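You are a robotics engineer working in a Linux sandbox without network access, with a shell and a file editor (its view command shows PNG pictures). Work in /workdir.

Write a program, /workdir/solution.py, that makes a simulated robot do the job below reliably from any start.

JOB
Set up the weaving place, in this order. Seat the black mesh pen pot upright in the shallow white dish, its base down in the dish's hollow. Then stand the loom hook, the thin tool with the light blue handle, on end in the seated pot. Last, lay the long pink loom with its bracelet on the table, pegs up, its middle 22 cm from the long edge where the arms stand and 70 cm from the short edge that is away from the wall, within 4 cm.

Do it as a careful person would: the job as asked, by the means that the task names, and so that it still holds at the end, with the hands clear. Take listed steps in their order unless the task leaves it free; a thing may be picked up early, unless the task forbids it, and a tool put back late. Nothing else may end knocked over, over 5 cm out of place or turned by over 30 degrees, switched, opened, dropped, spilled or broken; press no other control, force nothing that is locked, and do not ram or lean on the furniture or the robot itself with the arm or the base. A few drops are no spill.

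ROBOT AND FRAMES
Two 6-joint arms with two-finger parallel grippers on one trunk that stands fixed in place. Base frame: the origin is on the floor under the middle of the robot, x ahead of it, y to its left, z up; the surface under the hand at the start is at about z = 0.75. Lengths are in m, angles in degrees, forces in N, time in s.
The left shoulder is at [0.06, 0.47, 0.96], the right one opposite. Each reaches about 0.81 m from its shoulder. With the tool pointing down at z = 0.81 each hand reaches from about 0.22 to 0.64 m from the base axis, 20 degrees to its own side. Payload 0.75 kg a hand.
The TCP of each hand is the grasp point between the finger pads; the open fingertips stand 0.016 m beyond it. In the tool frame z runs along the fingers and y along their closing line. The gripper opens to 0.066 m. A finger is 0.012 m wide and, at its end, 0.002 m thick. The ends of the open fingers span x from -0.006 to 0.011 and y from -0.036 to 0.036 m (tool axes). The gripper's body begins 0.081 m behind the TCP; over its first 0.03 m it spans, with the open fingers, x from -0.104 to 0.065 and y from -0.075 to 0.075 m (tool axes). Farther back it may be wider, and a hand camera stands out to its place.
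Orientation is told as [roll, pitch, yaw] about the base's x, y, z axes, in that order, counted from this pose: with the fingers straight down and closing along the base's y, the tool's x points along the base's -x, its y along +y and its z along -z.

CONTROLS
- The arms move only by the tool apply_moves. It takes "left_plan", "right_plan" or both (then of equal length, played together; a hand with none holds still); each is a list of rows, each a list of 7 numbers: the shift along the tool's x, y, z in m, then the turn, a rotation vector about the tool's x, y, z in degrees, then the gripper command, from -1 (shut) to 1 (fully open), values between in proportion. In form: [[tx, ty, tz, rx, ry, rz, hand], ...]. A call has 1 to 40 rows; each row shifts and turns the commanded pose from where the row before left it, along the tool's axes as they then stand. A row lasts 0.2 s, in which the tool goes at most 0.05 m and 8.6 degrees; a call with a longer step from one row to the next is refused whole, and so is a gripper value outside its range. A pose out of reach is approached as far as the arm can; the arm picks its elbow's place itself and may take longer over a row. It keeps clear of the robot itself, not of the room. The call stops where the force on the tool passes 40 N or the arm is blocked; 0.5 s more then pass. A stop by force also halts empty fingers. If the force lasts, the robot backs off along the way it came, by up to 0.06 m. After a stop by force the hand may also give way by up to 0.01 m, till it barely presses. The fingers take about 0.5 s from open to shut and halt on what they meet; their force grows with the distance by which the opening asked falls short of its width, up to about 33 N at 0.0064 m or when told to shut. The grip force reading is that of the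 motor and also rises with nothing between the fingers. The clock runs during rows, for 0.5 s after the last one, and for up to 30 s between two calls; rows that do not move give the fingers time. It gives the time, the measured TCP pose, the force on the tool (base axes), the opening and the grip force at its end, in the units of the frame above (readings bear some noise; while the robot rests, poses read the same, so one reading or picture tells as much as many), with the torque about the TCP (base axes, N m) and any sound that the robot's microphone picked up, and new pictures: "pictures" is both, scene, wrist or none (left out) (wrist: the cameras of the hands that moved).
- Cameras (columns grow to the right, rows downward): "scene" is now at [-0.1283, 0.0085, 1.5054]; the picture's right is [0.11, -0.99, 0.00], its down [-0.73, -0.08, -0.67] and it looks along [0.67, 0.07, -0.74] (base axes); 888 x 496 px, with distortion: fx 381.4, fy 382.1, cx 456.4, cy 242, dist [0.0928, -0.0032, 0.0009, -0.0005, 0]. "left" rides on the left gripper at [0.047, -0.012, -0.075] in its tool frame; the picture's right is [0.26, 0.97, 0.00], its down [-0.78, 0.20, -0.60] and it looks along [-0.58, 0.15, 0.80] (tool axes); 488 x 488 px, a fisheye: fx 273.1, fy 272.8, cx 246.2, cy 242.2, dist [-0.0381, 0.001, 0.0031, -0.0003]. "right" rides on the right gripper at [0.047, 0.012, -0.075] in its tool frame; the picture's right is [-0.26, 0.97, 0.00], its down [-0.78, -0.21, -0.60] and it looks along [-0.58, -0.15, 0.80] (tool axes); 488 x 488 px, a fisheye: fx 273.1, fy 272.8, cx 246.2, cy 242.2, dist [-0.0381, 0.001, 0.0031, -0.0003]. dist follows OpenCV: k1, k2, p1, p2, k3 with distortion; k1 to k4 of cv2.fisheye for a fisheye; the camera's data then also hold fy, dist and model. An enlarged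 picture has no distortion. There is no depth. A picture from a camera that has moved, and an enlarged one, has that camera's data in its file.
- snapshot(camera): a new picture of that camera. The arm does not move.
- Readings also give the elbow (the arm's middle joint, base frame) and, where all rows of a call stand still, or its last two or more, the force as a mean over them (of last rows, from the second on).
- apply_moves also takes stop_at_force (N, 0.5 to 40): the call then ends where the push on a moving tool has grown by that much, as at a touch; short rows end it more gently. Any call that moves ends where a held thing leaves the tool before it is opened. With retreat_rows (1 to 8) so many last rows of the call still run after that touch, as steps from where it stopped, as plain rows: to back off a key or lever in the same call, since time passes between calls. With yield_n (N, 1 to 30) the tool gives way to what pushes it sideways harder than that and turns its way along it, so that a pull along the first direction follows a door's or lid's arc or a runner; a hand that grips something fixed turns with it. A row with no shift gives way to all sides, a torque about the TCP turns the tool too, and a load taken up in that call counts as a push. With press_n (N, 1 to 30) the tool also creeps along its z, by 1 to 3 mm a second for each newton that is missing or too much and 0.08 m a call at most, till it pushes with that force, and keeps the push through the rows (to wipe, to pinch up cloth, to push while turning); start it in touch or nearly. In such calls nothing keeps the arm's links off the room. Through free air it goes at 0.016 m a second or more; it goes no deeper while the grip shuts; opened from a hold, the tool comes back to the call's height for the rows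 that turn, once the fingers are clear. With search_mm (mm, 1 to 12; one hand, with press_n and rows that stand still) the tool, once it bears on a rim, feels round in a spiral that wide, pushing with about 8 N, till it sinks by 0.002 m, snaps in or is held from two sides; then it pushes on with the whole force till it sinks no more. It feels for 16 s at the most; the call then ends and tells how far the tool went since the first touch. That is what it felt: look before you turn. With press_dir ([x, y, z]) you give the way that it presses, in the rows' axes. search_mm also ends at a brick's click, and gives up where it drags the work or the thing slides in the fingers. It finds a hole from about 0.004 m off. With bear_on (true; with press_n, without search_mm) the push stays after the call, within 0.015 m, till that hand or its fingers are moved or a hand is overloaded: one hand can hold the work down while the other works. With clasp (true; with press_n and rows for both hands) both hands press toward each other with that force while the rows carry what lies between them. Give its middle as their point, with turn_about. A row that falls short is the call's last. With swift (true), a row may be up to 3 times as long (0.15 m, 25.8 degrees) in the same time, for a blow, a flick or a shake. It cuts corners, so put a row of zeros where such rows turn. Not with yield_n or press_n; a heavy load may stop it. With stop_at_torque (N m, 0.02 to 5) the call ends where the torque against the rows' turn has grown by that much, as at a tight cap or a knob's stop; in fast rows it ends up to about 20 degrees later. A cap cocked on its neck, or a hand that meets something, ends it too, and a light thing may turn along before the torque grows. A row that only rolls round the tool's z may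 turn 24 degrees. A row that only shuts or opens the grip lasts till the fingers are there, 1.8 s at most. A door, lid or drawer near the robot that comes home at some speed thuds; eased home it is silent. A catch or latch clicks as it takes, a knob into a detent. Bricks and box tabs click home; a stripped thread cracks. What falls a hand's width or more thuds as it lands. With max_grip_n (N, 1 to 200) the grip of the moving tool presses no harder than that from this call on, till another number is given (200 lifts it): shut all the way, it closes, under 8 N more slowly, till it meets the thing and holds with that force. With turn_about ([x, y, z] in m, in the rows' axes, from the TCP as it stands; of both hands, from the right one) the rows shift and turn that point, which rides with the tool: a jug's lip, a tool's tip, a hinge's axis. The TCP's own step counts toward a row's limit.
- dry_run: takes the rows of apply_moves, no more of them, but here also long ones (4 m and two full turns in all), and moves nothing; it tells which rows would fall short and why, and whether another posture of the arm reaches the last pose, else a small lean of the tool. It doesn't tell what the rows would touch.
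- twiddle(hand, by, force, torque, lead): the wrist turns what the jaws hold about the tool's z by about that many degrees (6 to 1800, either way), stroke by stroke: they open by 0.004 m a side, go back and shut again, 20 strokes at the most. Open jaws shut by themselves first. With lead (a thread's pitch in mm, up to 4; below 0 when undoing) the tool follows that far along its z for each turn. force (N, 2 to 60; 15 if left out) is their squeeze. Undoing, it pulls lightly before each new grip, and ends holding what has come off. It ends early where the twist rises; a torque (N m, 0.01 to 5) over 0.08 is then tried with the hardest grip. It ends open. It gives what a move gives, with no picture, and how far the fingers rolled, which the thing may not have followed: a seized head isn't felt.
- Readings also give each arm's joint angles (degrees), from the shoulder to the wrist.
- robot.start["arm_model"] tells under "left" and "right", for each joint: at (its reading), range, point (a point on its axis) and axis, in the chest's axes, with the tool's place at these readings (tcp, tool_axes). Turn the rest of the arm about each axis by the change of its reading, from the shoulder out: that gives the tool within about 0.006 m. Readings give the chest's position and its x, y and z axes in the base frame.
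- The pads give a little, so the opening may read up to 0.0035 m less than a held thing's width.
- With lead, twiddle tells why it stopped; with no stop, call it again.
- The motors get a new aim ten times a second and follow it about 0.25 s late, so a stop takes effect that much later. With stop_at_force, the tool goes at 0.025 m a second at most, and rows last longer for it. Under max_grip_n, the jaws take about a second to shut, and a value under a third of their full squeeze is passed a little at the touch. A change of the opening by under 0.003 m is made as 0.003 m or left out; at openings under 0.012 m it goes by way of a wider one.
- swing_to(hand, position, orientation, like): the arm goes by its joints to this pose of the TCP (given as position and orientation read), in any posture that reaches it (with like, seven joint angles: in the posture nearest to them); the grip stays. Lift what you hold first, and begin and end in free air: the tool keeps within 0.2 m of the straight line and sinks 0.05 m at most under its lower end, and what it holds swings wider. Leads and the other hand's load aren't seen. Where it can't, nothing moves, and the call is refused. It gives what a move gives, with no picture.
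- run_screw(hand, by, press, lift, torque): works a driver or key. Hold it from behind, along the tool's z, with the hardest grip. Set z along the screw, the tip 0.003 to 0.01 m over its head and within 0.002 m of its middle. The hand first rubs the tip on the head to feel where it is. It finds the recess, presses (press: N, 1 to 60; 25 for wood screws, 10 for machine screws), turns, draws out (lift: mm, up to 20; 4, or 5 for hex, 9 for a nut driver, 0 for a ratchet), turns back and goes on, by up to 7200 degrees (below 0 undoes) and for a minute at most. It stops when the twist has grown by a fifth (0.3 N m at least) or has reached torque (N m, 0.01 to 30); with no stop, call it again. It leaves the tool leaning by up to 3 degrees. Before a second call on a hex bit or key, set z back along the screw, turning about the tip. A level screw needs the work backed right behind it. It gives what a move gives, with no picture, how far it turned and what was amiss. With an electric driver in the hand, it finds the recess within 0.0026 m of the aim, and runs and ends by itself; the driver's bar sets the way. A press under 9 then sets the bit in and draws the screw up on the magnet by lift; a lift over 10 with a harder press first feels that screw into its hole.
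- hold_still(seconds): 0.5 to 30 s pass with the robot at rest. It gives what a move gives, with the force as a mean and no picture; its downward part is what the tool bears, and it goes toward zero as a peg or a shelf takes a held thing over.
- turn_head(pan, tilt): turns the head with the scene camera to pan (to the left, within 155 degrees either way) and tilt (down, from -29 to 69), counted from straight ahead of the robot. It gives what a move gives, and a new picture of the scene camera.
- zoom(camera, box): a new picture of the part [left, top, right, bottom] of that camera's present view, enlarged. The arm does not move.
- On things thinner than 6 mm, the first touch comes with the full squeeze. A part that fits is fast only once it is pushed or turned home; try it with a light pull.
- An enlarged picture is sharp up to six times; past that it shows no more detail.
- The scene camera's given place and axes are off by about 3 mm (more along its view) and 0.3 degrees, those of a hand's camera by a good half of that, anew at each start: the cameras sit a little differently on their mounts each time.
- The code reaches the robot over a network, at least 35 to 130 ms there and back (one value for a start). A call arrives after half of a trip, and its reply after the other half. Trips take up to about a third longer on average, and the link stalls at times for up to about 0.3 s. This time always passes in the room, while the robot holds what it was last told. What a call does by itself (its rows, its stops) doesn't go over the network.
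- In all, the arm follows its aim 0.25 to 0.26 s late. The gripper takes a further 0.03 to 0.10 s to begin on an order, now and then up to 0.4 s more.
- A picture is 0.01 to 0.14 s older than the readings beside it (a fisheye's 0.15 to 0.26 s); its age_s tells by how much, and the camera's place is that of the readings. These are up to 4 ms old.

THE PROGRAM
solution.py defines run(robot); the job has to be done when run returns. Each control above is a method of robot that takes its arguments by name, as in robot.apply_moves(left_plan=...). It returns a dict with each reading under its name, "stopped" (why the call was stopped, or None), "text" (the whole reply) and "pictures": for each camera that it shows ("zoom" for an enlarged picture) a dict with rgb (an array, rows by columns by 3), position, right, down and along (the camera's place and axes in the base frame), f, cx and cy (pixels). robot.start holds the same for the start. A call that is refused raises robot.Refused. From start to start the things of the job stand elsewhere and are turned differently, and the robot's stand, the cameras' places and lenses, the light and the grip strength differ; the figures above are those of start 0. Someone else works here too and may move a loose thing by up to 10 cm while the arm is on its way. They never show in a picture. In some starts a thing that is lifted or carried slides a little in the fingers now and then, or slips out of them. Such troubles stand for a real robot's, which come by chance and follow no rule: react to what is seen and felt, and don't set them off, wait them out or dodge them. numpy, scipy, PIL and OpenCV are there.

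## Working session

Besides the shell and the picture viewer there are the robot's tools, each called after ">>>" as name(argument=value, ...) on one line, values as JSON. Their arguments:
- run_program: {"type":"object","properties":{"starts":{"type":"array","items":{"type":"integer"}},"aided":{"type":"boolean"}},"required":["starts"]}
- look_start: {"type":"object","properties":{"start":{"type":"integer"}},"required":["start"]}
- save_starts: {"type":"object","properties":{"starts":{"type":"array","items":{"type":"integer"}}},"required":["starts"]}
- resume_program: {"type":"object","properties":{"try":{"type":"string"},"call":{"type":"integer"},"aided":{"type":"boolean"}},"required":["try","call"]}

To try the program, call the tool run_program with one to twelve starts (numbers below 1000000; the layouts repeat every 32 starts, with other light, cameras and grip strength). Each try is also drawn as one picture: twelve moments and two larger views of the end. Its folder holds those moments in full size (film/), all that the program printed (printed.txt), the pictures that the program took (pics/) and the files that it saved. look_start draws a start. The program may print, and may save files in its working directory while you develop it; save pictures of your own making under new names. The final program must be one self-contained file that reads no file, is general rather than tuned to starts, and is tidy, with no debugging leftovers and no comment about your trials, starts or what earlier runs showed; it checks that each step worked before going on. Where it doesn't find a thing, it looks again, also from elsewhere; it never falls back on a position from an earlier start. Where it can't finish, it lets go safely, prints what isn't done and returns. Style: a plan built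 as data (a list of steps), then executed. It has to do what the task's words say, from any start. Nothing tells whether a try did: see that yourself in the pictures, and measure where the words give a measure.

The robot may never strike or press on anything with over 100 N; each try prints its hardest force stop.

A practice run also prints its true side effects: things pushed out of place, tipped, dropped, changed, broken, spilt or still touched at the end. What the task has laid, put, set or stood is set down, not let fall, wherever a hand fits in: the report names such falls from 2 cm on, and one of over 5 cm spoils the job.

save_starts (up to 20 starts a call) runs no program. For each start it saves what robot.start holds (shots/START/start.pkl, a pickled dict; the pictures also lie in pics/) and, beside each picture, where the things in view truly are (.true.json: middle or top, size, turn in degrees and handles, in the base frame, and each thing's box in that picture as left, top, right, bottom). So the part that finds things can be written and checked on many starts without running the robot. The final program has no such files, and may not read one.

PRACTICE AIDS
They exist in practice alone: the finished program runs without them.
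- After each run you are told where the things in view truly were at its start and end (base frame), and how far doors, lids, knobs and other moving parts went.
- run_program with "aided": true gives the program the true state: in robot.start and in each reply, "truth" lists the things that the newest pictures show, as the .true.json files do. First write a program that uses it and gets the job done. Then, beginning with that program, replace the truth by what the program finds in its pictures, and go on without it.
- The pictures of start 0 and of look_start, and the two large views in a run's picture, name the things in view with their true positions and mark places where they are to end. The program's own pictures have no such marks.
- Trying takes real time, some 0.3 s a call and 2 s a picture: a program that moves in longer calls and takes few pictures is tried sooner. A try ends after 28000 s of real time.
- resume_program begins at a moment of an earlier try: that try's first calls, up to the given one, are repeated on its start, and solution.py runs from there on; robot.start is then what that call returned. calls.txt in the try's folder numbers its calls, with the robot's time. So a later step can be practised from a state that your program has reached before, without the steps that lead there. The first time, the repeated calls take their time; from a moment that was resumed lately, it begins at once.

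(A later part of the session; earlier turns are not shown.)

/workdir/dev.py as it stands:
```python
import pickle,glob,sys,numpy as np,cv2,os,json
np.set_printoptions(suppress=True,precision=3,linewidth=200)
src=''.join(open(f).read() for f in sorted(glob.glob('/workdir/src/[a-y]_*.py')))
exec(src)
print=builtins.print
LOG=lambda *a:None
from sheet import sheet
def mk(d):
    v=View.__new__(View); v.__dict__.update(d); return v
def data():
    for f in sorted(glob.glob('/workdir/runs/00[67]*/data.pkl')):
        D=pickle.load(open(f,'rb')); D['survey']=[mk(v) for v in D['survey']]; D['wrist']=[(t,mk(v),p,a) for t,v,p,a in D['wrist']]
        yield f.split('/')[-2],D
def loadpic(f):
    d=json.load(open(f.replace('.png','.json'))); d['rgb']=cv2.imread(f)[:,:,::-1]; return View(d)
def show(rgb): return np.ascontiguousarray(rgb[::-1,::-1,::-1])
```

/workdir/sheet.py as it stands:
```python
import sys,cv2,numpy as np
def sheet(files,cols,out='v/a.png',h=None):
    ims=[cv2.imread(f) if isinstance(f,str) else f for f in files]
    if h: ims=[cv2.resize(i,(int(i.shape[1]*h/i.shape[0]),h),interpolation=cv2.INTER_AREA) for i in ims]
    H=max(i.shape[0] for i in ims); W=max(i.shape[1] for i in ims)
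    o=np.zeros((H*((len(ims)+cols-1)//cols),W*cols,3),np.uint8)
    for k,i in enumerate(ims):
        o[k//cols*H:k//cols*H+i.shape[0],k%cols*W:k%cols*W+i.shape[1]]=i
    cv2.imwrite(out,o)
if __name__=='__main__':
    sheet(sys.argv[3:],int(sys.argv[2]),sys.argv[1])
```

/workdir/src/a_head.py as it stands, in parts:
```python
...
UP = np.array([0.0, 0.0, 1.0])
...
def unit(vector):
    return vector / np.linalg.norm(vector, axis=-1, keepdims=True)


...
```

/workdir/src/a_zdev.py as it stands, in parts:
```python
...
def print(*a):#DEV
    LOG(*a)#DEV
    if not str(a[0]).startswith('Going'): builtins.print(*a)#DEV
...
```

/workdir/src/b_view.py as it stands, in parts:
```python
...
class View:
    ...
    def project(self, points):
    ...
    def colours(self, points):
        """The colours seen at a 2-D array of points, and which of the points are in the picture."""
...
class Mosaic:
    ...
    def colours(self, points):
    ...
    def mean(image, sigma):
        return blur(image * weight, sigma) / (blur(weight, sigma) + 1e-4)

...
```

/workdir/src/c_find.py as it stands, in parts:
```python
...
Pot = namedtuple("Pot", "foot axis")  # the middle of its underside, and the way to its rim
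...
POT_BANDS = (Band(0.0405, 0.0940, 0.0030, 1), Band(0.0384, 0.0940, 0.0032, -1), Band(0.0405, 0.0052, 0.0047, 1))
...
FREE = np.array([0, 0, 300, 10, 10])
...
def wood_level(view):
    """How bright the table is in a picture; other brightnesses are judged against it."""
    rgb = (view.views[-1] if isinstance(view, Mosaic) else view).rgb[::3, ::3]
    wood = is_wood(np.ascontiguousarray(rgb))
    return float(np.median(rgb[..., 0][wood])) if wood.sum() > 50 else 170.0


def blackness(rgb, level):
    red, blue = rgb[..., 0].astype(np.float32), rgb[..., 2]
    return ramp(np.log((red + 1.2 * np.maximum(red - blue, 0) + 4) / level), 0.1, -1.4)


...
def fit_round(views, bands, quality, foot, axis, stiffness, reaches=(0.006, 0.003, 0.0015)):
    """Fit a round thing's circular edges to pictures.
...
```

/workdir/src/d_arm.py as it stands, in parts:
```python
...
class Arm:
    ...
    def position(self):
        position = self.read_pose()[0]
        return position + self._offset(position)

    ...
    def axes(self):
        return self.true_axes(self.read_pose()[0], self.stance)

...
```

View /workdir/v/a.png

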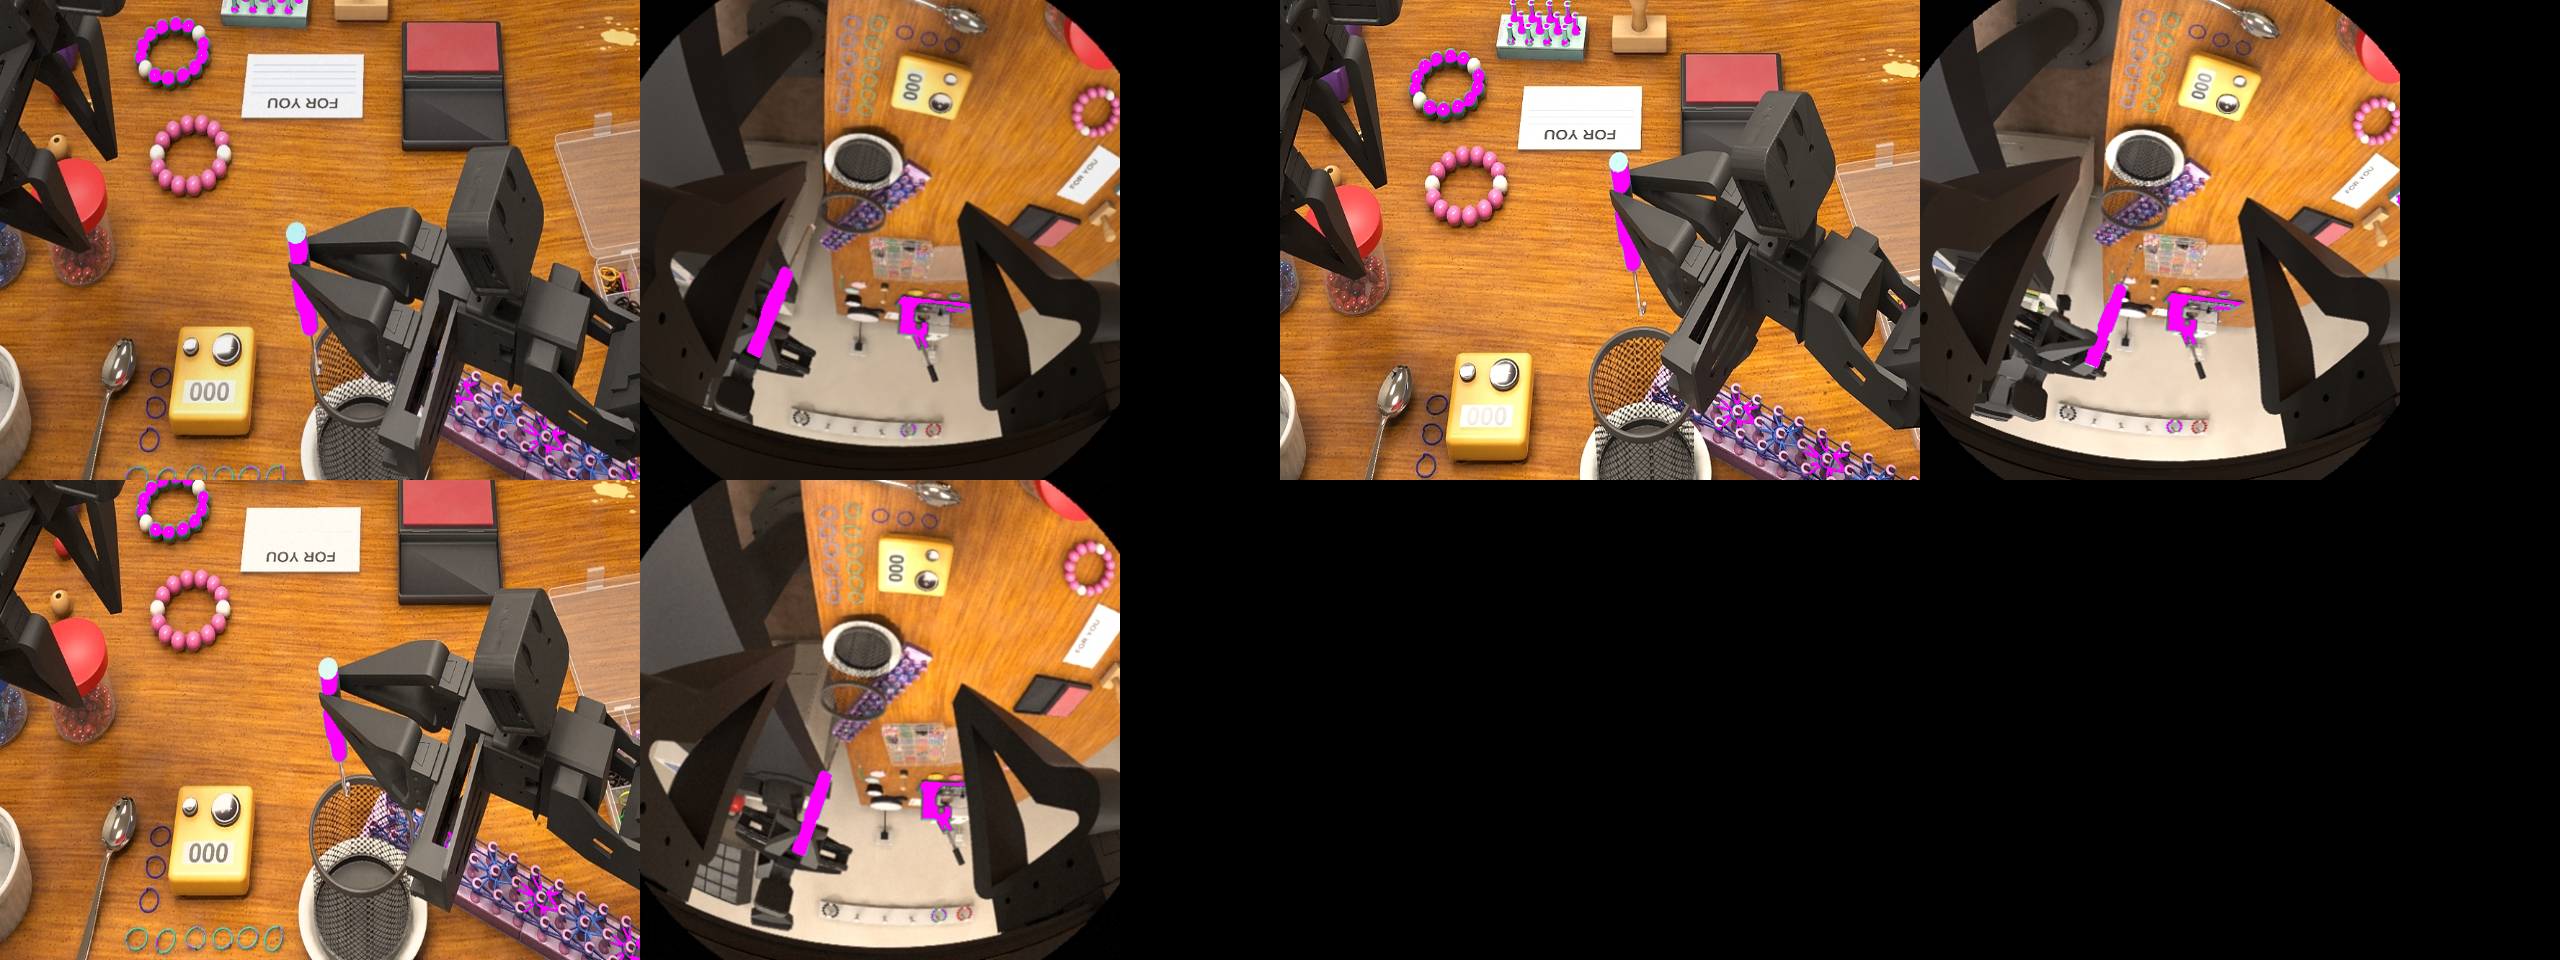

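```bash
cd /workdir && cut -c1-220 runs/013_start10/log.txt | head -70; cat t15.py
```

```text
   dish fits [np.float64(1.0), np.float64(0.21), np.float64(0.14)]
   trace_pot [2.1 0.4 0.4 0.4] [0.81 0.61 0.71] [ 1.6 -0.5  0. ] [ 0.2 -0.1]
   seated? [181.258  17.926  -0.   ] [ 0.217 -0.149]
Going to seat the pen pot in the dish.
   move 12.2 left [0.538 0.136 0.99 ] [43.7  0.  -0. ] err [-0.7 -0.5  0.2] [-0.1 -0.  -0.3] open 0.034
   move 14.3 left [0.622 0.077 0.921] [43.7  0.  -0. ] err [-0.4  0.6  0. ] [-0.1 -0.  -0. ] open 0.034
   look left True [0. 0. 0.] [0. 0. 0.]
   trace_pot [0.3] [0.06 0.08 0.07 0.   0.1  0.  ] [-17.4  17.6  25. ] [ -0.8 -13.5]
Trouble: the pot is no longer where it was
   move 17.9 left [0.594 0.106 0.99 ] [43.7  0.  -0. ] err [ 0.   1.2 -0.3] [-0.2 -0.2  0.1] open 0.034
   dish fits [np.float64(1.0), np.float64(0.21), np.float64(0.14)]
   trace_pot [2.2 0.4 0.5 0.3] [0.78 0.62 0.81] [0.4 0.5 0. ] [0.4 0.1]
   seated? [243.959  86.909  -0.   ] [0.402 0.135]
Going to seat the pen pot in the dish.
   move 29.5 left [0.587 0.197 0.99 ] [49.4  0.  -5.8] err [-0.5  1.1  0. ] [-0.1 -0.   0. ] open 0.034
   move 31.8 left [0.68  0.149 0.921] [49.4  0.  -5.8] err [ 0.4  2.3 -0.8] [-0.4 -0.  -0.2] open 0.034
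   look left True [0.714 8.08  0.029] [-0.315  1.701  5.004]
   trace_pot [2.8] [0.5  0.81 0.79 0.38 0.15 0.18] [-0.7  0.9  0.2] [ 0.7 -0.2]
   move 34.7 left [0.68  0.149 0.886] [48.9  0.  -5.2] err [ 0.2  1.1 -0.6] [-0.2  0.   0.2] open 0.034
   look left True [ 2.504  8.526 -1.116] [0.163 1.593 5.063]
   trace_pot [3.2] [0.43 0.74 0.69 0.6  0.64 0.11] [ 0.9 -0.1 -0.3] [0.1 0. ]
   move 37.3 left [0.68  0.15  0.869] [49.3  0.  -5.2] err [-0.9  0.1 -1. ] [-0.2  0.1 -0.1] open 0.034
   move 38.9 left [0.68  0.15  0.839] [49.3  0.  -5.2] err [-1.1 -1.   1.2] [0.1 0.  0.1] open 0.034
   move 40.3 left [0.68  0.15  0.831] [49.3  0.  -5.2] err [ 2.3 -1.7  9.5] [ 0.7 -0.2 -0.6] open 0.034
   closed 0.01 25.4
   move 44.0 left [0.683 0.148 0.888] [50.5  0.  -5.1] err [-0.2  0.9 -3.3] [-0.4 -0.2  0.3] open 0.004
   look left True [ 2.383  8.072 -2.264] [0.11  1.364 5.199]
   trace_pot [0.9] [0.14 0.25 0.08 0.17 0.21 0.07] [ 3.7 -8.8 -3.7] [1.6 5.9]
   trace_pot [0.9 1.4 0.7 1.  1.  0.8 1.  1.2 0.9 1.2 0.7 0.9 0.7 0.5 0.7] [0.21 0.42 0.15 0.24 0.29 0.11] [ 18.7 -13.8  -1.8] [-5.3  7.8]
Trouble: the pot does not hang in the fingers as it should
   move 54.0 left [0.683 0.148 0.841] [50.5  0.  -5.1] err [1.7 0.5 4.6] [ 0.2 -0.3 -0.1] open 0.004
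   move 58.1 left [0.657 0.162 0.99 ] [50.5  0.  -5.1] err [0.7 0.5 0.8] [-0.2 -0.1  0.2] open 0.028
   dish fits [np.float64(1.0), np.float64(0.21), np.float64(0.21)]
   trace_pot [2.3 0.4 0.5 0.3] [0.85 0.65 0.78] [-0.5  0.4 -0. ] [ 0.6 -0.3]
   seated? [273.123  70.748  -0.   ] [ 0.635 -0.295]
Going to seat the pen pot in the dish.
   move 71.0 left [0.613 0.183 0.99 ] [63.9  0.  -5.1] err [ 0.4 -0.1 -0.2] [ 0.  -0.  -0.4] open 0.034
   move 73.3 left [0.71  0.132 0.921] [63.9  0.  -5.1] err [-1.   1.  -1.7] [-0.3  0.2  0.4] open 0.034
   look left False [ 2.635  7.943 -2.144] [0.241 1.582 5.113]
Trouble: the hand camera does not recognise the table
   move 76.3 left [0.692 0.142 0.99 ] [63.9  0.  -5.1] err [-0.5  0.3 -0.6] [-0.2  0.2  0.1] open 0.034
   dish fits [np.float64(1.0), np.float64(0.21), np.float64(0.22)]
   trace_pot [2.3 0.4 0.4 0.3] [0.86 0.67 0.78] [-0.5  0.5 -0. ] [ 0.6 -0.3]
   seated? [273.129  70.861  -0.   ] [ 0.635 -0.342]
Going to seat the pen pot in the dish.
   move 89.4 left [0.613 0.183 0.99 ] [63.9  0.  -5. ] err [-0.6 -0.7 -0.9] [-0.2 -0.  -0.4] open 0.034
   move 91.8 left [0.71  0.132 0.921] [63.9  0.  -5. ] err [-0.3  0.3 -1.2] [-0.3  0.4 -0. ] open 0.034
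   look left False [ 2.635  7.943 -2.144] [0.241 1.582 5.113]
Trouble: the hand camera does not recognise the table
   move 94.8 left [0.684 0.146 0.99 ] [63.9  0.  -5. ] err [-0.5 -1.  -1.4] [-0.4  0.2  0.3] open 0.034
   dish fits [np.float64(1.0), np.float64(0.19), np.float64(0.24)]
   trace_pot [2.3 0.4 0.5 0.3] [0.86 0.65 0.79] [-0.5  0.3 -0. ] [ 0.6 -0.3]
   seated? [273.103  70.726  -0.   ] [ 0.62  -0.266]
Going to seat the pen pot in the dish.
   move 108.1 left [0.613 0.183 0.99 ] [63.9  0.  -5.1] err [-0.7 -0.2 -1.3] [-0.3 -0.  -0.1] open 0.034
   move 110.5 left [0.71  0.132 0.921] [63.9  0.  -5.1] err [-0.1  0.1 -1.4] [-0.4  0.4  0.2] open 0.034
   look left False [ 2.635  7.943 -2.144] [0.241 1.582 5.113]
Trouble: the hand camera does not recognise the table
   move 113.5 left [0.684 0.146 0.99 ] [63.9  0.  -5.1] err [-0.2  0.4 -0.2] [-0.3  0.1 -0.1] open 0.034
   dish fits [np.float64(1.0), np.float64(0.19), np.float64(0.22)]
   trace_pot [2.2 0.4 0.4 0.3] [0.85 0.64 0.75] [-0.5  0.4 -0. ] [ 0.6 -0.3]
   seated? [273.115  70.836  -0.   ] [ 0.61  -0.326]
Going to seat the pen pot in the dish.
   move 126.7 left [0.613 0.183 0.99 ] [63.9  0.  -5. ] err [-0.3  0.5 -0.8] [-0.2 -0.1 -0.2] open 0.034
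   move 129.1 left [0.71  0.132 0.921] [63.9  0.  -5. ] err [-0.5  0.6 -1.8] [-0.4  0.3  0.4] open 0.034
   look left False [ 2.635  7.943 -2.144] [0.241 1.582 5.113]
Trouble: the hand camera does not recognise the table
   move 132.2 left [0.683 0.147 0.99 ] [63.9  0.  -5. ] err [-0.5 -0.1 -1.4] [-0.2 -0.2  0. ] open 0.034
   dish fits [np.float64(0.99), np.float64(0.19), np.float64(0.21)]
   trace_pot [2.3 0.4 0.4 0.3] [0.86 0.65 0.79] [-0.4  0.5 -0. ] [ 0.6 -0.4]
from dev import *
class R: pass
r=R(); r.start=pickle.load(open('shots/0/start.pkl','rb'))
a=Arm(r,'right'); print(a.links,a.shoulder)
for d in np.arange(0.60,0.82,0.02):
    out=[]
    for z,lim in ((0.91,0.92),(0.85,0.93),(0.85,0.95)):
        p=at_height(a.shoulder+d*toward(40),z)
        out.append(next((t for t in range(0,90) if a.stretch(p,(t,0,0))<lim),None))
    print(round(d,2),out)
ds=[]
for s in range(32):
    T=json.load(open(glob.glob(f'shots/{s}/pics/*scene.true.json')[0])); T=T if isinstance(T,list) else T.get('things',T)
    p=[t for t in T if t['name']=='pen pot'][0]['centre']
    ds.append(min(np.hypot(p[0]-.06,p[1]-.47),np.hypot(p[0]-.06,p[1]+.47)))
print(np.sort(ds).round(3))
for lean in (18,24,28,32,36):
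    p=np.array([0.57,-0.04,0.80]); axes=turn("ZY",55,180-lean); print(lean,a.stretch(p,a.stance_for(p,axes)))
```

```bash
cd /workdir && cut -c1-220 runs/012_start10/log.txt | head -40; python - <<E
import json,glob,numpy as np
for s in range(32):
    T=json.load(open(glob.glob(f'shots/{s}/pics/*scene.true.json')[0]))
    T=T if isinstance(T,list) else T.get('things',T)
    p=[t for t in T if t['name']=='pen pot'][0]['centre']
    print(s,np.round(p,3),[round(float(np.hypot(p[0]-.06,p[1]-y)),3) for y in (.47,-.47)])
E
```

```text
   dish fits [np.float64(1.0), np.float64(0.21), np.float64(0.14)]
   trace_pot [2.4 0.5 0.4 0.5] [0.78 0.78 0.86] [ 2.1 -0.4  0. ] [-0.1 -0.1]
   seated? [181.774  17.957   0.   ] [-0.136 -0.127]
Going to seat the pen pot in the dish.
   move 11.9 left [0.538 0.136 0.99 ] [44.   0.   0.3] err [-1.5 -0.2 -0.1] [-0.1 -0.2 -0.1] open 0.034
   move 14.1 left [0.622 0.077 0.921] [44.   0.   0.3] err [-0.1  0.5  0.4] [-0.1 -0.1  0.2] open 0.034
   look left True [0. 0. 0.] [0. 0. 0.]
   trace_pot [3.7] [0.86 0.92 0.53 0.47 0.65 0.22] [-0.7  0.3  0.8] [-0.1 -0.2]
   move 17.0 left [0.621 0.077 0.887] [45.6  0.  -5. ] err [-0.2  0.7 -1.2] [-0.   0.1  0.1] open 0.034
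   look left True [ 0.769  8.658 -0.054] [-0.238  1.643  5.   ]
   trace_pot [3.5] [0.72 0.82 0.53 0.6  0.74 0.14] [ 0.3 -0.4 -0.1] [-0.2  0.1]
   move 19.7 left [0.622 0.077 0.87 ] [45.8  0.  -5.1] err [-0.9 -0.6 -1. ] [-0.2  0.1  0. ] open 0.034
   move 21.2 left [0.622 0.077 0.84 ] [45.8  0.  -5.1] err [-0.8  0.3 -1.2] [-0.2 -0.   0.1] open 0.034
   move 22.6 left [0.622 0.077 0.832] [45.8  0.  -5.1] err [ 1.4 -0.7  7.1] [ 0.6  0.1 -0.5] open 0.034
   closed 0.009 25.4
   move 26.3 left [0.624 0.077 0.886] [46.4  0.  -5.3] err [-0.4  0.9 -2.8] [-0.1  0.   0.3] open 0.004
   look left True [ 0.758  7.884 -1.165] [0.019 1.606 5.136]
   trace_pot [1.3 3.  0.8] [0.53 0.54 0.69 0.36 0.33 0.56] [ 18.8 -20.1   6.4] [-8.5 12.4]
   TRUTH held pot est-true [ 8.5  2.3 -0.2] tilt 16 yaw -56.0 [0.79, 0.907]
   engaged 0.024 Pot(foot=array([ 0.04 , -0.045,  0.075]), axis=array([-0.502,  0.091, -0.86 ]))
   move 31.0 left [0.615 0.08  0.891] [38.3  0.   4.5] err [-1.  -0.  -3.4] [-0.2 -0.1  0.2] open 0.004
   move 34.2 left [0.447 0.051 0.886] [32.3  0.   5.1] err [-0.7  1.3 -3.3] [-0.3 -0.   0.4] open 0.004
   look left True [ 0.853  7.785 -1.404] [0.035 1.622 5.113]
   trace_pot [2.6 2.6 2.6] [0.42 0.47 0.47 0.32 0.38 0.54] [0.1 0.8 0.9] [-0.  -0.5]
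   TRUTH held pot est-true [8.  2.7 1.6] tilt 0 yaw -77.0 [0.795, 0.894]
   engaged 0.025 Pot(foot=array([ 0.04 , -0.044,  0.074]), axis=array([-0.504,  0.094, -0.859]))
   dish fits [np.float64(0.72)]
   dish [-0.036 -0.142 -0.   ]
   move 37.6 left [0.447 0.05  0.868] [32.4  0.   4.9] err [-1.1  0.2 -0.3] [-0.1 -0.4 -0.3] open 0.004
   look left True [-2.291  9.356  0.682] [-0.289  1.566  5.058]
   trace_pot [2.3 2.2 2.2] [0.31 0.33 0.4  0.44 0.33 0.46] [ 0.  -0.6 -0.1] [0.  0.4]
   TRUTH held pot est-true [7.3 3.7 1.4] tilt 0 yaw -77.0 [0.778, 0.877]
   engaged 0.025 Pot(foot=array([ 0.04 , -0.045,  0.075]), axis=array([-0.498,  0.1  , -0.861]))
   move 41.4 left [0.447 0.05  0.861] [32.1  0.   5.8] err [-0.2  0.1 -1.2] [-0.2 -0.1  0.2] open 0.004
   move 42.7 left [0.447 0.05  0.853] [32.1  0.   5.8] err [ 0.3 -0.1  2.1] [-0.  -0.1 -0.3] open 0.004
   TRUTH pot down est-true [8.2 2.7 1.2] tilt 0 yaw -77.0 [0.765, 0.863]
   move 46.1 left [0.446 0.051 0.907] [32.1  0.   5.8] err [ 0.3  0.6 -0.2] [ 0.1 -0.1 -0.1] open 0.028
   move 47.9 left [0.446 0.051 0.99 ] [32.1  0.   5.8] err [ 0.1  0.3 -0.3] [-0. -0. -0.] open 0.028
   dish fits [np.float64(0.97), np.float64(0.21), np.float64(0.15)]
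   trace_pot [1.5 0.5 2.  0.6] [0.57 0.67 0.81] [-13.6  -2.2  15. ] [-0.2 -0.4]
0 [ 0.542 -0.006  0.799] [0.677, 0.669]
1 [0.522 0.166 0.799] [0.553, 0.786]
2 [ 0.532 -0.079  0.799] [0.724, 0.613]
3 [ 0.535 -0.03   0.799] [0.69, 0.647]
4 [0.607 0.052 0.799] [0.688, 0.756]
5 [0.512 0.043 0.799] [0.622, 0.684]
6 [0.603 0.067 0.799] [0.676, 0.764]
7 [ 0.485 -0.101  0.799] [0.712, 0.563]
8 [0.57  0.033 0.799] [0.672, 0.716]
9 [ 0.565 -0.083  0.799] [0.749, 0.636]
10 [0.59  0.043 0.799] [0.681, 0.738]
11 [0.62  0.084 0.799] [0.68, 0.788]
12 [0.575 0.064 0.799] [0.656, 0.742]
13 [0.618 0.103 0.799] [0.668, 0.8]
14 [ 0.485 -0.086  0.799] [0.7, 0.573]
15 [ 0.594 -0.017  0.799] [0.723, 0.7]
16 [ 0.545 -0.009  0.799] [0.682, 0.669]
17 [ 0.487 -0.068  0.799] [0.687, 0.586]
18 [0.541 0.07  0.799] [0.626, 0.723]
19 [ 0.495 -0.021  0.799] [0.656, 0.625]
20 [ 0.509 -0.003  0.799] [0.652, 0.648]
21 [0.54  0.018 0.799] [0.659, 0.685]
22 [0.502 0.088 0.799] [0.584, 0.712]
23 [0.482 0.058 0.799] [0.59, 0.676]
24 [0.579 0.035 0.799] [0.677, 0.724]
25 [0.656 0.089 0.799] [0.707, 0.817]
26 [ 0.594 -0.091  0.799] [0.775, 0.655]
27 [0.561 0.079 0.799] [0.636, 0.743]
28 [0.474 0.15  0.799] [0.523, 0.746]
29 [0.575 0.002 0.799] [0.696, 0.699]
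30 [0.595 0.081 0.799] [0.661, 0.768]
31 [0.54  0.003 0.799] [0.67, 0.674]
```

```bash
cd /workdir && cat > t16.py <<'E'
from dev import *
z,w,g,res=pickle.load(open('runs/013_start10/cases.pkl','rb'))[0]
z,w=mk(z),mk(w); p=Pot(*g[0])
def draw(v,p,col):
    im=v.rgb[:,:,::-1].copy()
    e=unit(np.cross([0.1,1,0],p.axis)); n=np.cross(p.axis,e); a=np.radians(np.arange(0,360,5))[:,None]
    for h in (0.097,0.0):
        for q in v.project(p.foot+h*p.axis+0.04*(np.cos(a)*e+np.sin(a)*n)): cv2.circle(im,tuple(int(x) for x in q),1,col,-1)
    return im
sheet([draw(z,p,(0,255,0)),draw(w,p,(0,255,0))],2,'v/a.png',h=600)
E
python t16.py; cat runs/013_start10/printed.txt | head
```

```text
Trouble: the pot is no longer where it was
Trouble: the pot does not hang in the fingers as it should
Trouble: the hand camera does not recognise the table
Trouble: the hand camera does not recognise the table
Trouble: the hand camera does not recognise the table
Trouble: the hand camera does not recognise the table
Trouble: the hand camera does not recognise the table
Trouble: the hand camera does not recognise the table
Trouble: the hand camera does not recognise the table
Trouble: the hand camera does not recognise the table
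```

View /workdir/v/a.png

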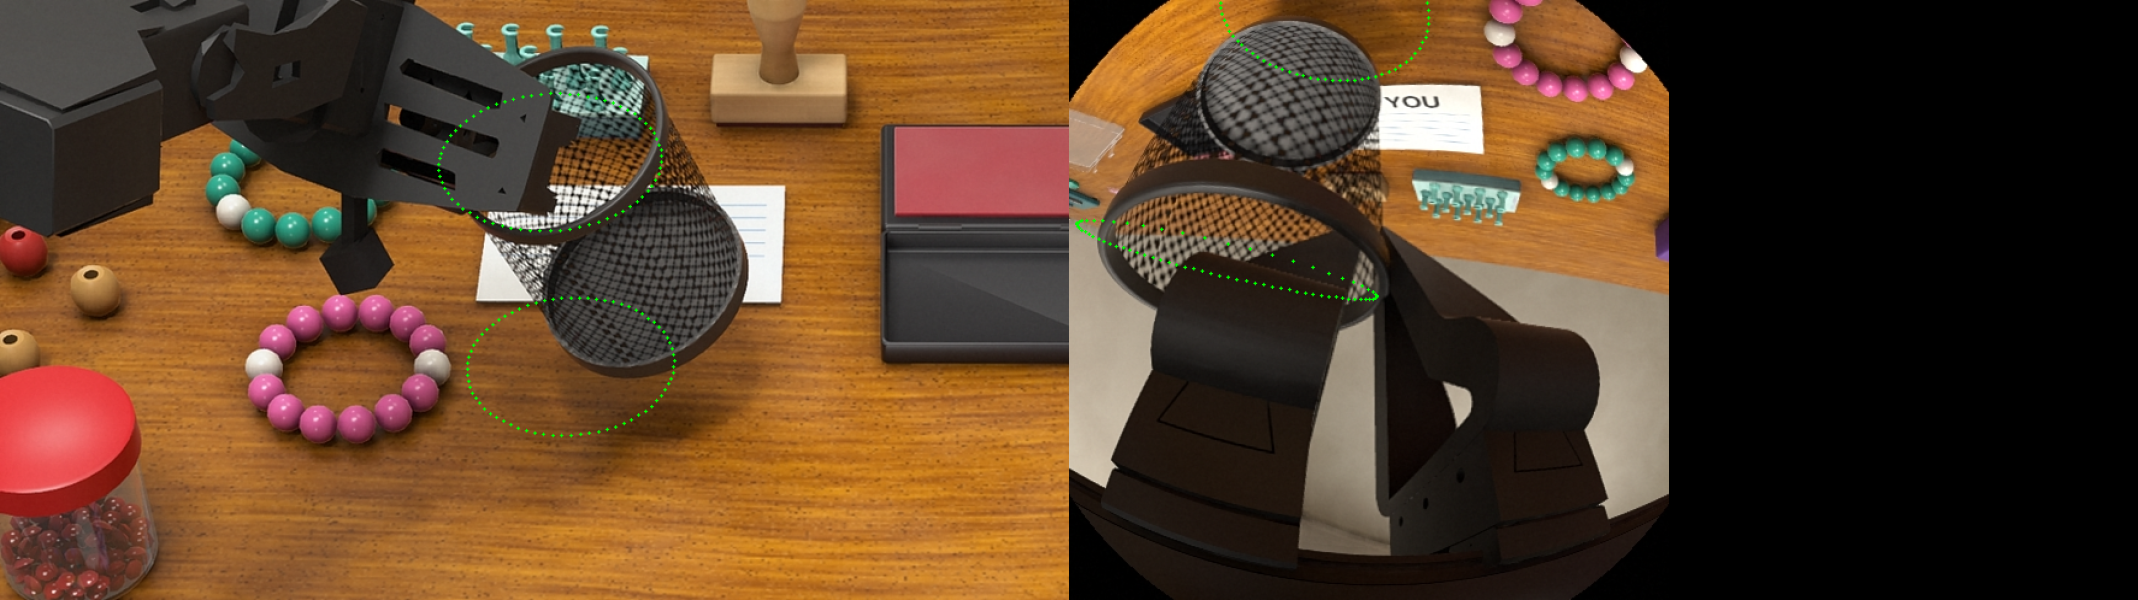

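```bash
cd /workdir && cat > t17.py <<'E'
from dev import *
import time
RINGS=((0.0395,0.094,1),(0.047,0.094,-0.6),(0.032,0.094,-0.4),(0.035,0.004,0.6),(0.047,0.004,-0.6))
def rank(views,feet,axes):
    east = unit(np.cross([0.1, 1, 0], axes)); north = np.cross(axes, east)
    angles = np.radians(np.arange(0, 360, 12))[:, None]
    out = np.cos(angles) * east[:, None] + np.sin(angles) * north[:, None]
    score=0
    for view in views:
        level=wood_level(view)
        for radius,height,weight in RINGS:
            rgb,seen=view.colours((feet+height*axes)[:,None]+radius*out)
            score=score+weight*(blackness(rgb,level)*seen).mean(1)
    return score
for f in sorted(glob.glob('runs/01[23]*/cases.pkl')):
  for z,w,g,res in pickle.load(open(f,'rb')):
    if isinstance(g,tuple): continue
    z,w=mk(z),mk(w); p=Pot(*g[0])
    left=w.position[1]>p.foot[1]
    M=np.array([[0.26,0.97,0],[-0.78,0.2,-0.6],[-0.58,0.15,0.8]]).T if left else np.array([[-0.26,0.97,0],[-0.78,-0.21,-0.6],[-0.58,-0.15,0.8]]).T
    A=w.axes@M.T; tcp=w.position-A@np.array([0.047,-0.012 if left else 0.012,-0.075])
    t=time.time()
    closing=unit(A[:,1]*[1,1,0]); fwd=np.cross(closing,UP); fwd*=np.sign(fwd@A[:,2])
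    G=np.stack(np.meshgrid(np.arange(-30,31,3),np.arange(-12,13,4),np.arange(-8,25,4),np.arange(-8,13,4)),-1).reshape(-1,4)
    R=Rotation.from_rotvec(np.outer(G[:,0],closing)+np.outer(G[:,1],fwd),degrees=True)
    feet=tcp+R.apply(p.foot-tcp)+np.outer(G[:,2],-UP)/1000+np.outer(G[:,3],fwd)/1000; axes=R.apply(p.axis)
    out=[]
    for views in ([z,w],[z]):
        s=rank(views,feet,axes); o=np.argsort(-s)[:2]
        fits=[fit_round(views,POT_BANDS,blackness,feet[i],axes[i],FREE,(0.005,0.003,0.0015)) for i in o]
        foot,axis,parts=max(fits,key=lambda f:f[2].sum())
        out.append(f"{G[o[0]]} {s[o[0]]:.2f} mean {parts.mean():.2f} d {np.round(1000*(foot-(res or p)[0]),0)} {np.degrees(axis-(res or p)[1])[:2].round(0)}")
    print(f.split('/')[1],res is not None,*out,round(time.time()-t,1))
E
python t17.py
```

```text
012_start0 True [-15   0  -4   0] 0.80 mean 0.43 d [ 0. -0. -0.] [-0.  0.] [-18   4  -8  -8] 0.47 mean 0.51 d [ 4. -0. -4.] [0. 0.] 1.4
012_start0 True [-6 -4  0  0] 0.90 mean 0.39 d [-1. -1. -1.] [1. 1.] [-3 -4  4  0] 0.51 mean 0.41 d [ 19.   0. -17.] [-4.  1.] 1.6
012_start0 True [-3  0  0  0] 0.93 mean 0.38 d [-2. -1. -1.] [1. 1.] [0 0 0 0] 0.49 mean 0.38 d [-2. -1. -1.] [2. 1.] 1.7
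012_start0 True [-6  0  0  0] 0.89 mean 0.45 d [ 0.  0. -0.] [-0. -0.] [-6  4  0  0] 0.53 mean 0.49 d [0. 0. 0.] [-1. -1.] 1.4
012_start0 True [-3  0  0  0] 0.97 mean 0.41 d [-0.  0. -0.] [ 0. -0.] [0 4 0 0] 0.52 mean 0.41 d [ 1.  0. -2.] [-1. -1.] 1.3
012_start0 True [0 0 0 0] 0.88 mean 0.34 d [-1.  1. -0.] [ 1. -0.] [0 0 0 0] 0.48 mean 0.34 d [ 29.   1. -36.] [1. 2.] 1.7
012_start1 True [-6 -4 -4  0] 0.94 mean 0.48 d [-1.  0. -0.] [ 1. -0.] [-6 -4 -4  0] 0.59 mean 0.54 d [ 4.  1. -5.] [1. 0.] 1.4
012_start1 True [0 0 0 0] 0.79 mean 0.41 d [ 0.  0. -0.] [-1. -1.] [0 4 0 0] 0.52 mean 0.44 d [-3. -0.  4.] [-1. -0.] 1.3
012_start1 True [0 0 0 0] 0.80 mean 0.38 d [-1. -0. -1.] [ 0. -1.] [3 4 4 4] 0.44 mean 0.38 d [-13.   0.  13.] [ 1. -1.] 1.5
012_start10 True [-15  -4  -4   4] 0.97 mean 0.47 d [-0. -0. -0.] [0. 0.] [-15  -4  -8   0] 0.66 mean 0.53 d [ 1. -0. -1.] [0. 0.] 1.4
012_start10 True [0 0 0 0] 1.03 mean 0.43 d [-0. -0. -1.] [ 0. -0.] [0 0 0 0] 0.58 mean 0.45 d [-1.  0. -1.] [ 2. -0.] 1.4
012_start10 True [0 0 0 0] 0.87 mean 0.37 d [ 0. -1. -0.] [-0. -0.] [-3  4  4  4] 0.46 mean 0.41 d [ 18.   1. -13.] [-5. -1.] 1.7
012_start4 True [-3  4 24  8] 1.07 mean 0.50 d [-0. -0. -0.] [0. 0.] [ 0  4 20  4] 0.61 mean 0.51 d [-7. -1.  4.] [1. 0.] 1.5
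012_start4 True [-3  0  0 -4] 1.11 mean 0.45 d [-1.  0. -0.] [ 1. -0.] [0 4 0 0] 0.60 mean 0.44 d [ 1. -1. -5.] [ 0. -0.] 1.5
012_start4 True [-3  0  4  0] 0.96 mean 0.41 d [-1. -1. -0.] [1. 0.] [-3  4  8  4] 0.55 mean 0.44 d [-14.  -2.  16.] [-0.  0.] 1.5
012_start6 True [-9  4 -4 -4] 0.84 mean 0.43 d [ 0.  0. -0.] [ 0. -0.] [-3  0 -8 -8] 0.54 mean 0.56 d [ 4. -0. -5.] [0. 0.] 1.5
012_start6 True [-3  0  0  0] 0.91 mean 0.39 d [-0.  0. -0.] [ 0. -0.] [-3  0  0  0] 0.49 mean 0.41 d [ 22.   0. -19.] [-4. -1.] 1.3
012_start6 True [-3  0  0  0] 0.74 mean 0.34 d [-1. -0. -1.] [0. 0.] [-3  4  8  4] 0.41 mean 0.38 d [-11.  -1.  11.] [0. 0.] 1.6
012_start6 True [-12   0   0  -4] 1.07 mean 0.47 d [-0. -0. -0.] [0. 0.] [-12   0   0  -4] 0.61 mean 0.53 d [ 4.  0. -6.] [0. 0.] 1.3
012_start6 True [0 0 0 0] 1.01 mean 0.43 d [-0. -1. -0.] [0. 1.] [0 0 0 0] 0.64 mean 0.49 d [-2. -2.  0.] [1. 1.] 1.5
012_start6 True [0 0 0 0] 0.90 mean 0.40 d [-0. -1. -1.] [0. 1.] [ 0  4 -4  0] 0.57 mean 0.42 d [-2. -1.  0.] [1. 0.] 1.6
012_start7 True [-3  4  0  0] 0.71 mean 0.35 d [-2. -0. -0.] [1. 0.] [-6  0  0  4] 0.49 mean 0.35 d [ 5. -1. -2.] [-4.  2.] 1.7
012_start7 True [-3  0  0  0] 0.89 mean 0.39 d [-0. -1. -0.] [0. 1.] [-3 -4  0  0] 0.46 mean 0.39 d [  9.   1. -17.] [1. 0.] 1.4
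012_start7 True [0 0 0 0] 0.89 mean 0.35 d [-1. -1. -0.] [1. 1.] [0 0 4 0] 0.45 mean 0.39 d [-19.  -2.  24.] [ 1. -1.] 1.5
012_start8 True [-3  0 -4 -8] 0.96 mean 0.46 d [-0. -0. -0.] [0. 0.] [-3  0 -4 -8] 0.64 mean 0.59 d [-1. -0. -0.] [0. 0.] 1.3
012_start8 True [-3  0  0  0] 0.76 mean 0.36 d [ 0.  0. -0.] [-1. -1.] [0 4 4 4] 0.51 mean 0.44 d [-3. -0.  5.] [-2. -0.] 1.4
012_start8 False [-3  0  0  0] 0.78 mean 0.31 d [-1. -0. -0.] [ 1. -0.] [ 3 -8  4  0] 0.47 mean 0.36 d [-20.  -2.  16.] [7. 3.] 1.4
012_start8 True [-3  0 -4 -8] 0.89 mean 0.48 d [ 0. -0. -0.] [ 0. -0.] [ 0  0 -8 -8] 0.60 mean 0.58 d [-0. -0. -0.] [0. 0.] 1.4
012_start8 True [-3  0  0  0] 0.81 mean 0.38 d [ 0.  0. -0.] [-1. -1.] [0 4 0 0] 0.59 mean 0.43 d [-2. -0.  4.] [-1. -0.] 1.4
012_start8 False [-3  0  0  0] 0.82 mean 0.31 d [-0. -0. -0.] [-0. -0.] [3 4 4 4] 0.46 mean 0.38 d [-21.  -2.  25.] [0. 1.] 1.6
012_start8 True [-9  0 -4 -4] 0.86 mean 0.46 d [-0.  0. -0.] [ 0. -0.] [-6  0 -8 -8] 0.53 mean 0.55 d [ 7.  0. -9.] [1. 0.] 1.5
012_start8 True [-3  0  0  0] 0.99 mean 0.37 d [ 0.  0. -0.] [-1. -1.] [0 4 4 4] 0.51 mean 0.43 d [-2. -0.  3.] [-1. -0.] 1.4
012_start8 True [-3  0  0  0] 0.91 mean 0.31 d [-0. -0. -0.] [-0. -0.] [  0 -12  -4  -8] 0.50 mean 0.30 d [-20.  -4.  12.] [13.  8.] 1.7
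012_start9 True [-3 -4 -4 -4] 0.92 mean 0.39 d [-2. -1. -0.] [1. 0.] [-3 -4 -4 -8] 0.56 mean 0.39 d [ 5. -1. -3.] [-4.  3.] 1.9
012_start9 True [-12   0   0   0] 0.89 mean 0.42 d [-2. -1. -0.] [1. 1.] [-12  -4   4   4] 0.52 mean 0.41 d [ 18.   0. -15.] [-4.  1.] 1.6
012_start9 True [0 0 0 0] 0.96 mean 0.39 d [-1. -1. -0.] [1. 1.] [-3 -4  4  0] 0.46 mean 0.42 d [ 19.   1. -15.] [-5. -0.] 1.5
013_start1 True [-12   0   4   4] 0.94 mean 0.41 d [ 0.  0. -0.] [-0. -0.] [-9  0  0  0] 0.53 mean 0.49 d [ 4.  1. -4.] [0. 0.] 1.6
013_start1 True [-3  4 -4  0] 0.83 mean 0.37 d [ 0. -0.  0.] [-0.  0.] [ 0  4 -4  0] 0.50 mean 0.49 d [13.  0. -6.] [-5. -0.] 0.9
013_start1 True [0 0 0 0] 0.78 mean 0.35 d [ 0. -0. -0.] [-0.  0.] [  3 -12   8   0] 0.46 mean 0.38 d [-9.  1. 12.] [ 0. -0.] 0.9
013_start1 True [-9 -4  0  0] 0.92 mean 0.46 d [-0. -0. -0.] [0. 0.] [-6 -4 -4  0] 0.56 mean 0.49 d [-1. -0.  2.] [-0.  0.] 0.9
013_start1 True [ 0  0 -4  0] 0.83 mean 0.38 d [ 0. -0. -0.] [-0.  0.] [ 6  8  8 12] 0.48 mean 0.46 d [-2. -0.  3.] [-0.  0.] 1.3
013_start1 True [0 0 0 0] 0.83 mean 0.35 d [1. 1. 0.] [-4. -3.] [-3 -4 -4 -4] 0.43 mean 0.39 d [ 11.   1. -14.] [ 1. -1.] 1.4
013_start10 False [-24  -4  -4   8] 1.03 mean 0.49 d [ 33. -28.  10.] [-15.  16.] [-24  -4  -4   8] 0.61 mean 0.54 d [ 29. -30.  13.] [-15.  16.] 1.3
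013_start6 True [-9  4 -8 -8] 0.89 mean 0.43 d [-0. -0. -0.] [0. 0.] [-9  0 -8 -8] 0.58 mean 0.53 d [ 6. -0. -6.] [0. 0.] 1.5
013_start6 True [-3  0  0  0] 0.83 mean 0.36 d [ 0. -0. -0.] [0. 0.] [0 4 0 0] 0.49 mean 0.45 d [ 20.   1. -16.] [-4. -1.] 1.3
013_start6 True [-3  0  0  0] 0.77 mean 0.37 d [ 0. -0. -1.] [-0. -0.] [-3  8  4  4] 0.42 mean 0.38 d [-5. -0.  5.] [-0. -0.] 1.1
013_start7 True [-3  0 -4  4] 0.89 mean 0.36 d [ 0.  0. -0.] [-1.  1.] [-3 -4  4  8] 0.53 mean 0.38 d [ 12.  -2. -14.] [-0.  3.] 1.7
013_start7 True [-3 -4  0  0] 0.77 mean 0.31 d [ 0. -0.  0.] [-0.  0.] [-9 -4  4  0] 0.44 mean 0.38 d [ 10.   2. -16.] [ 0. -0.] 1.3
013_start7 True [0 0 0 0] 0.82 mean 0.35 d [-0.  0.  0.] [ 0. -0.] [0 0 0 0] 0.45 mean 0.37 d [-0. -0.  0.] [0. 0.] 1.2
013_start7 True [-9  4 12  4] 0.82 mean 0.33 d [ 1. -1.  0.] [-0.  0.] [-9  4 12  4] 0.41 mean 0.37 d [ 3.  0. -4.] [-0. -0.] 1.5
013_start7 True [0 4 0 0] 0.78 mean 0.36 d [-0. -0.  0.] [0. 0.] [0 4 0 0] 0.51 mean 0.47 d [13.  0. -5.] [-6. -0.] 1.3
013_start7 True [0 0 0 0] 0.69 mean 0.30 d [ 1. -1. -1.] [-1. -0.] [-3  4  0  0] 0.44 mean 0.42 d [13.  1. -5.] [-6. -0.] 1.6
013_start7 True [-9  4  0  0] 0.76 mean 0.38 d [ 0.  0. -0.] [-0. -0.] [-9  4  0  0] 0.50 mean 0.44 d [  7.   1. -11.] [-0. -1.] 1.1
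013_start7 True [-3  0  0  0] 0.78 mean 0.30 d [ 1. -1.  0.] [-1.  0.] [0 8 0 0] 0.42 mean 0.42 d [ 18.   0. -15.] [-5.  0.] 1.3
013_start7 True [ 0  0 -4  0] 0.67 mean 0.29 d [ 1. -2. -1.] [-1.  1.] [-3  8  0  0] 0.36 mean 0.33 d [-3. -2.  2.] [-0.  1.] 1.5
```

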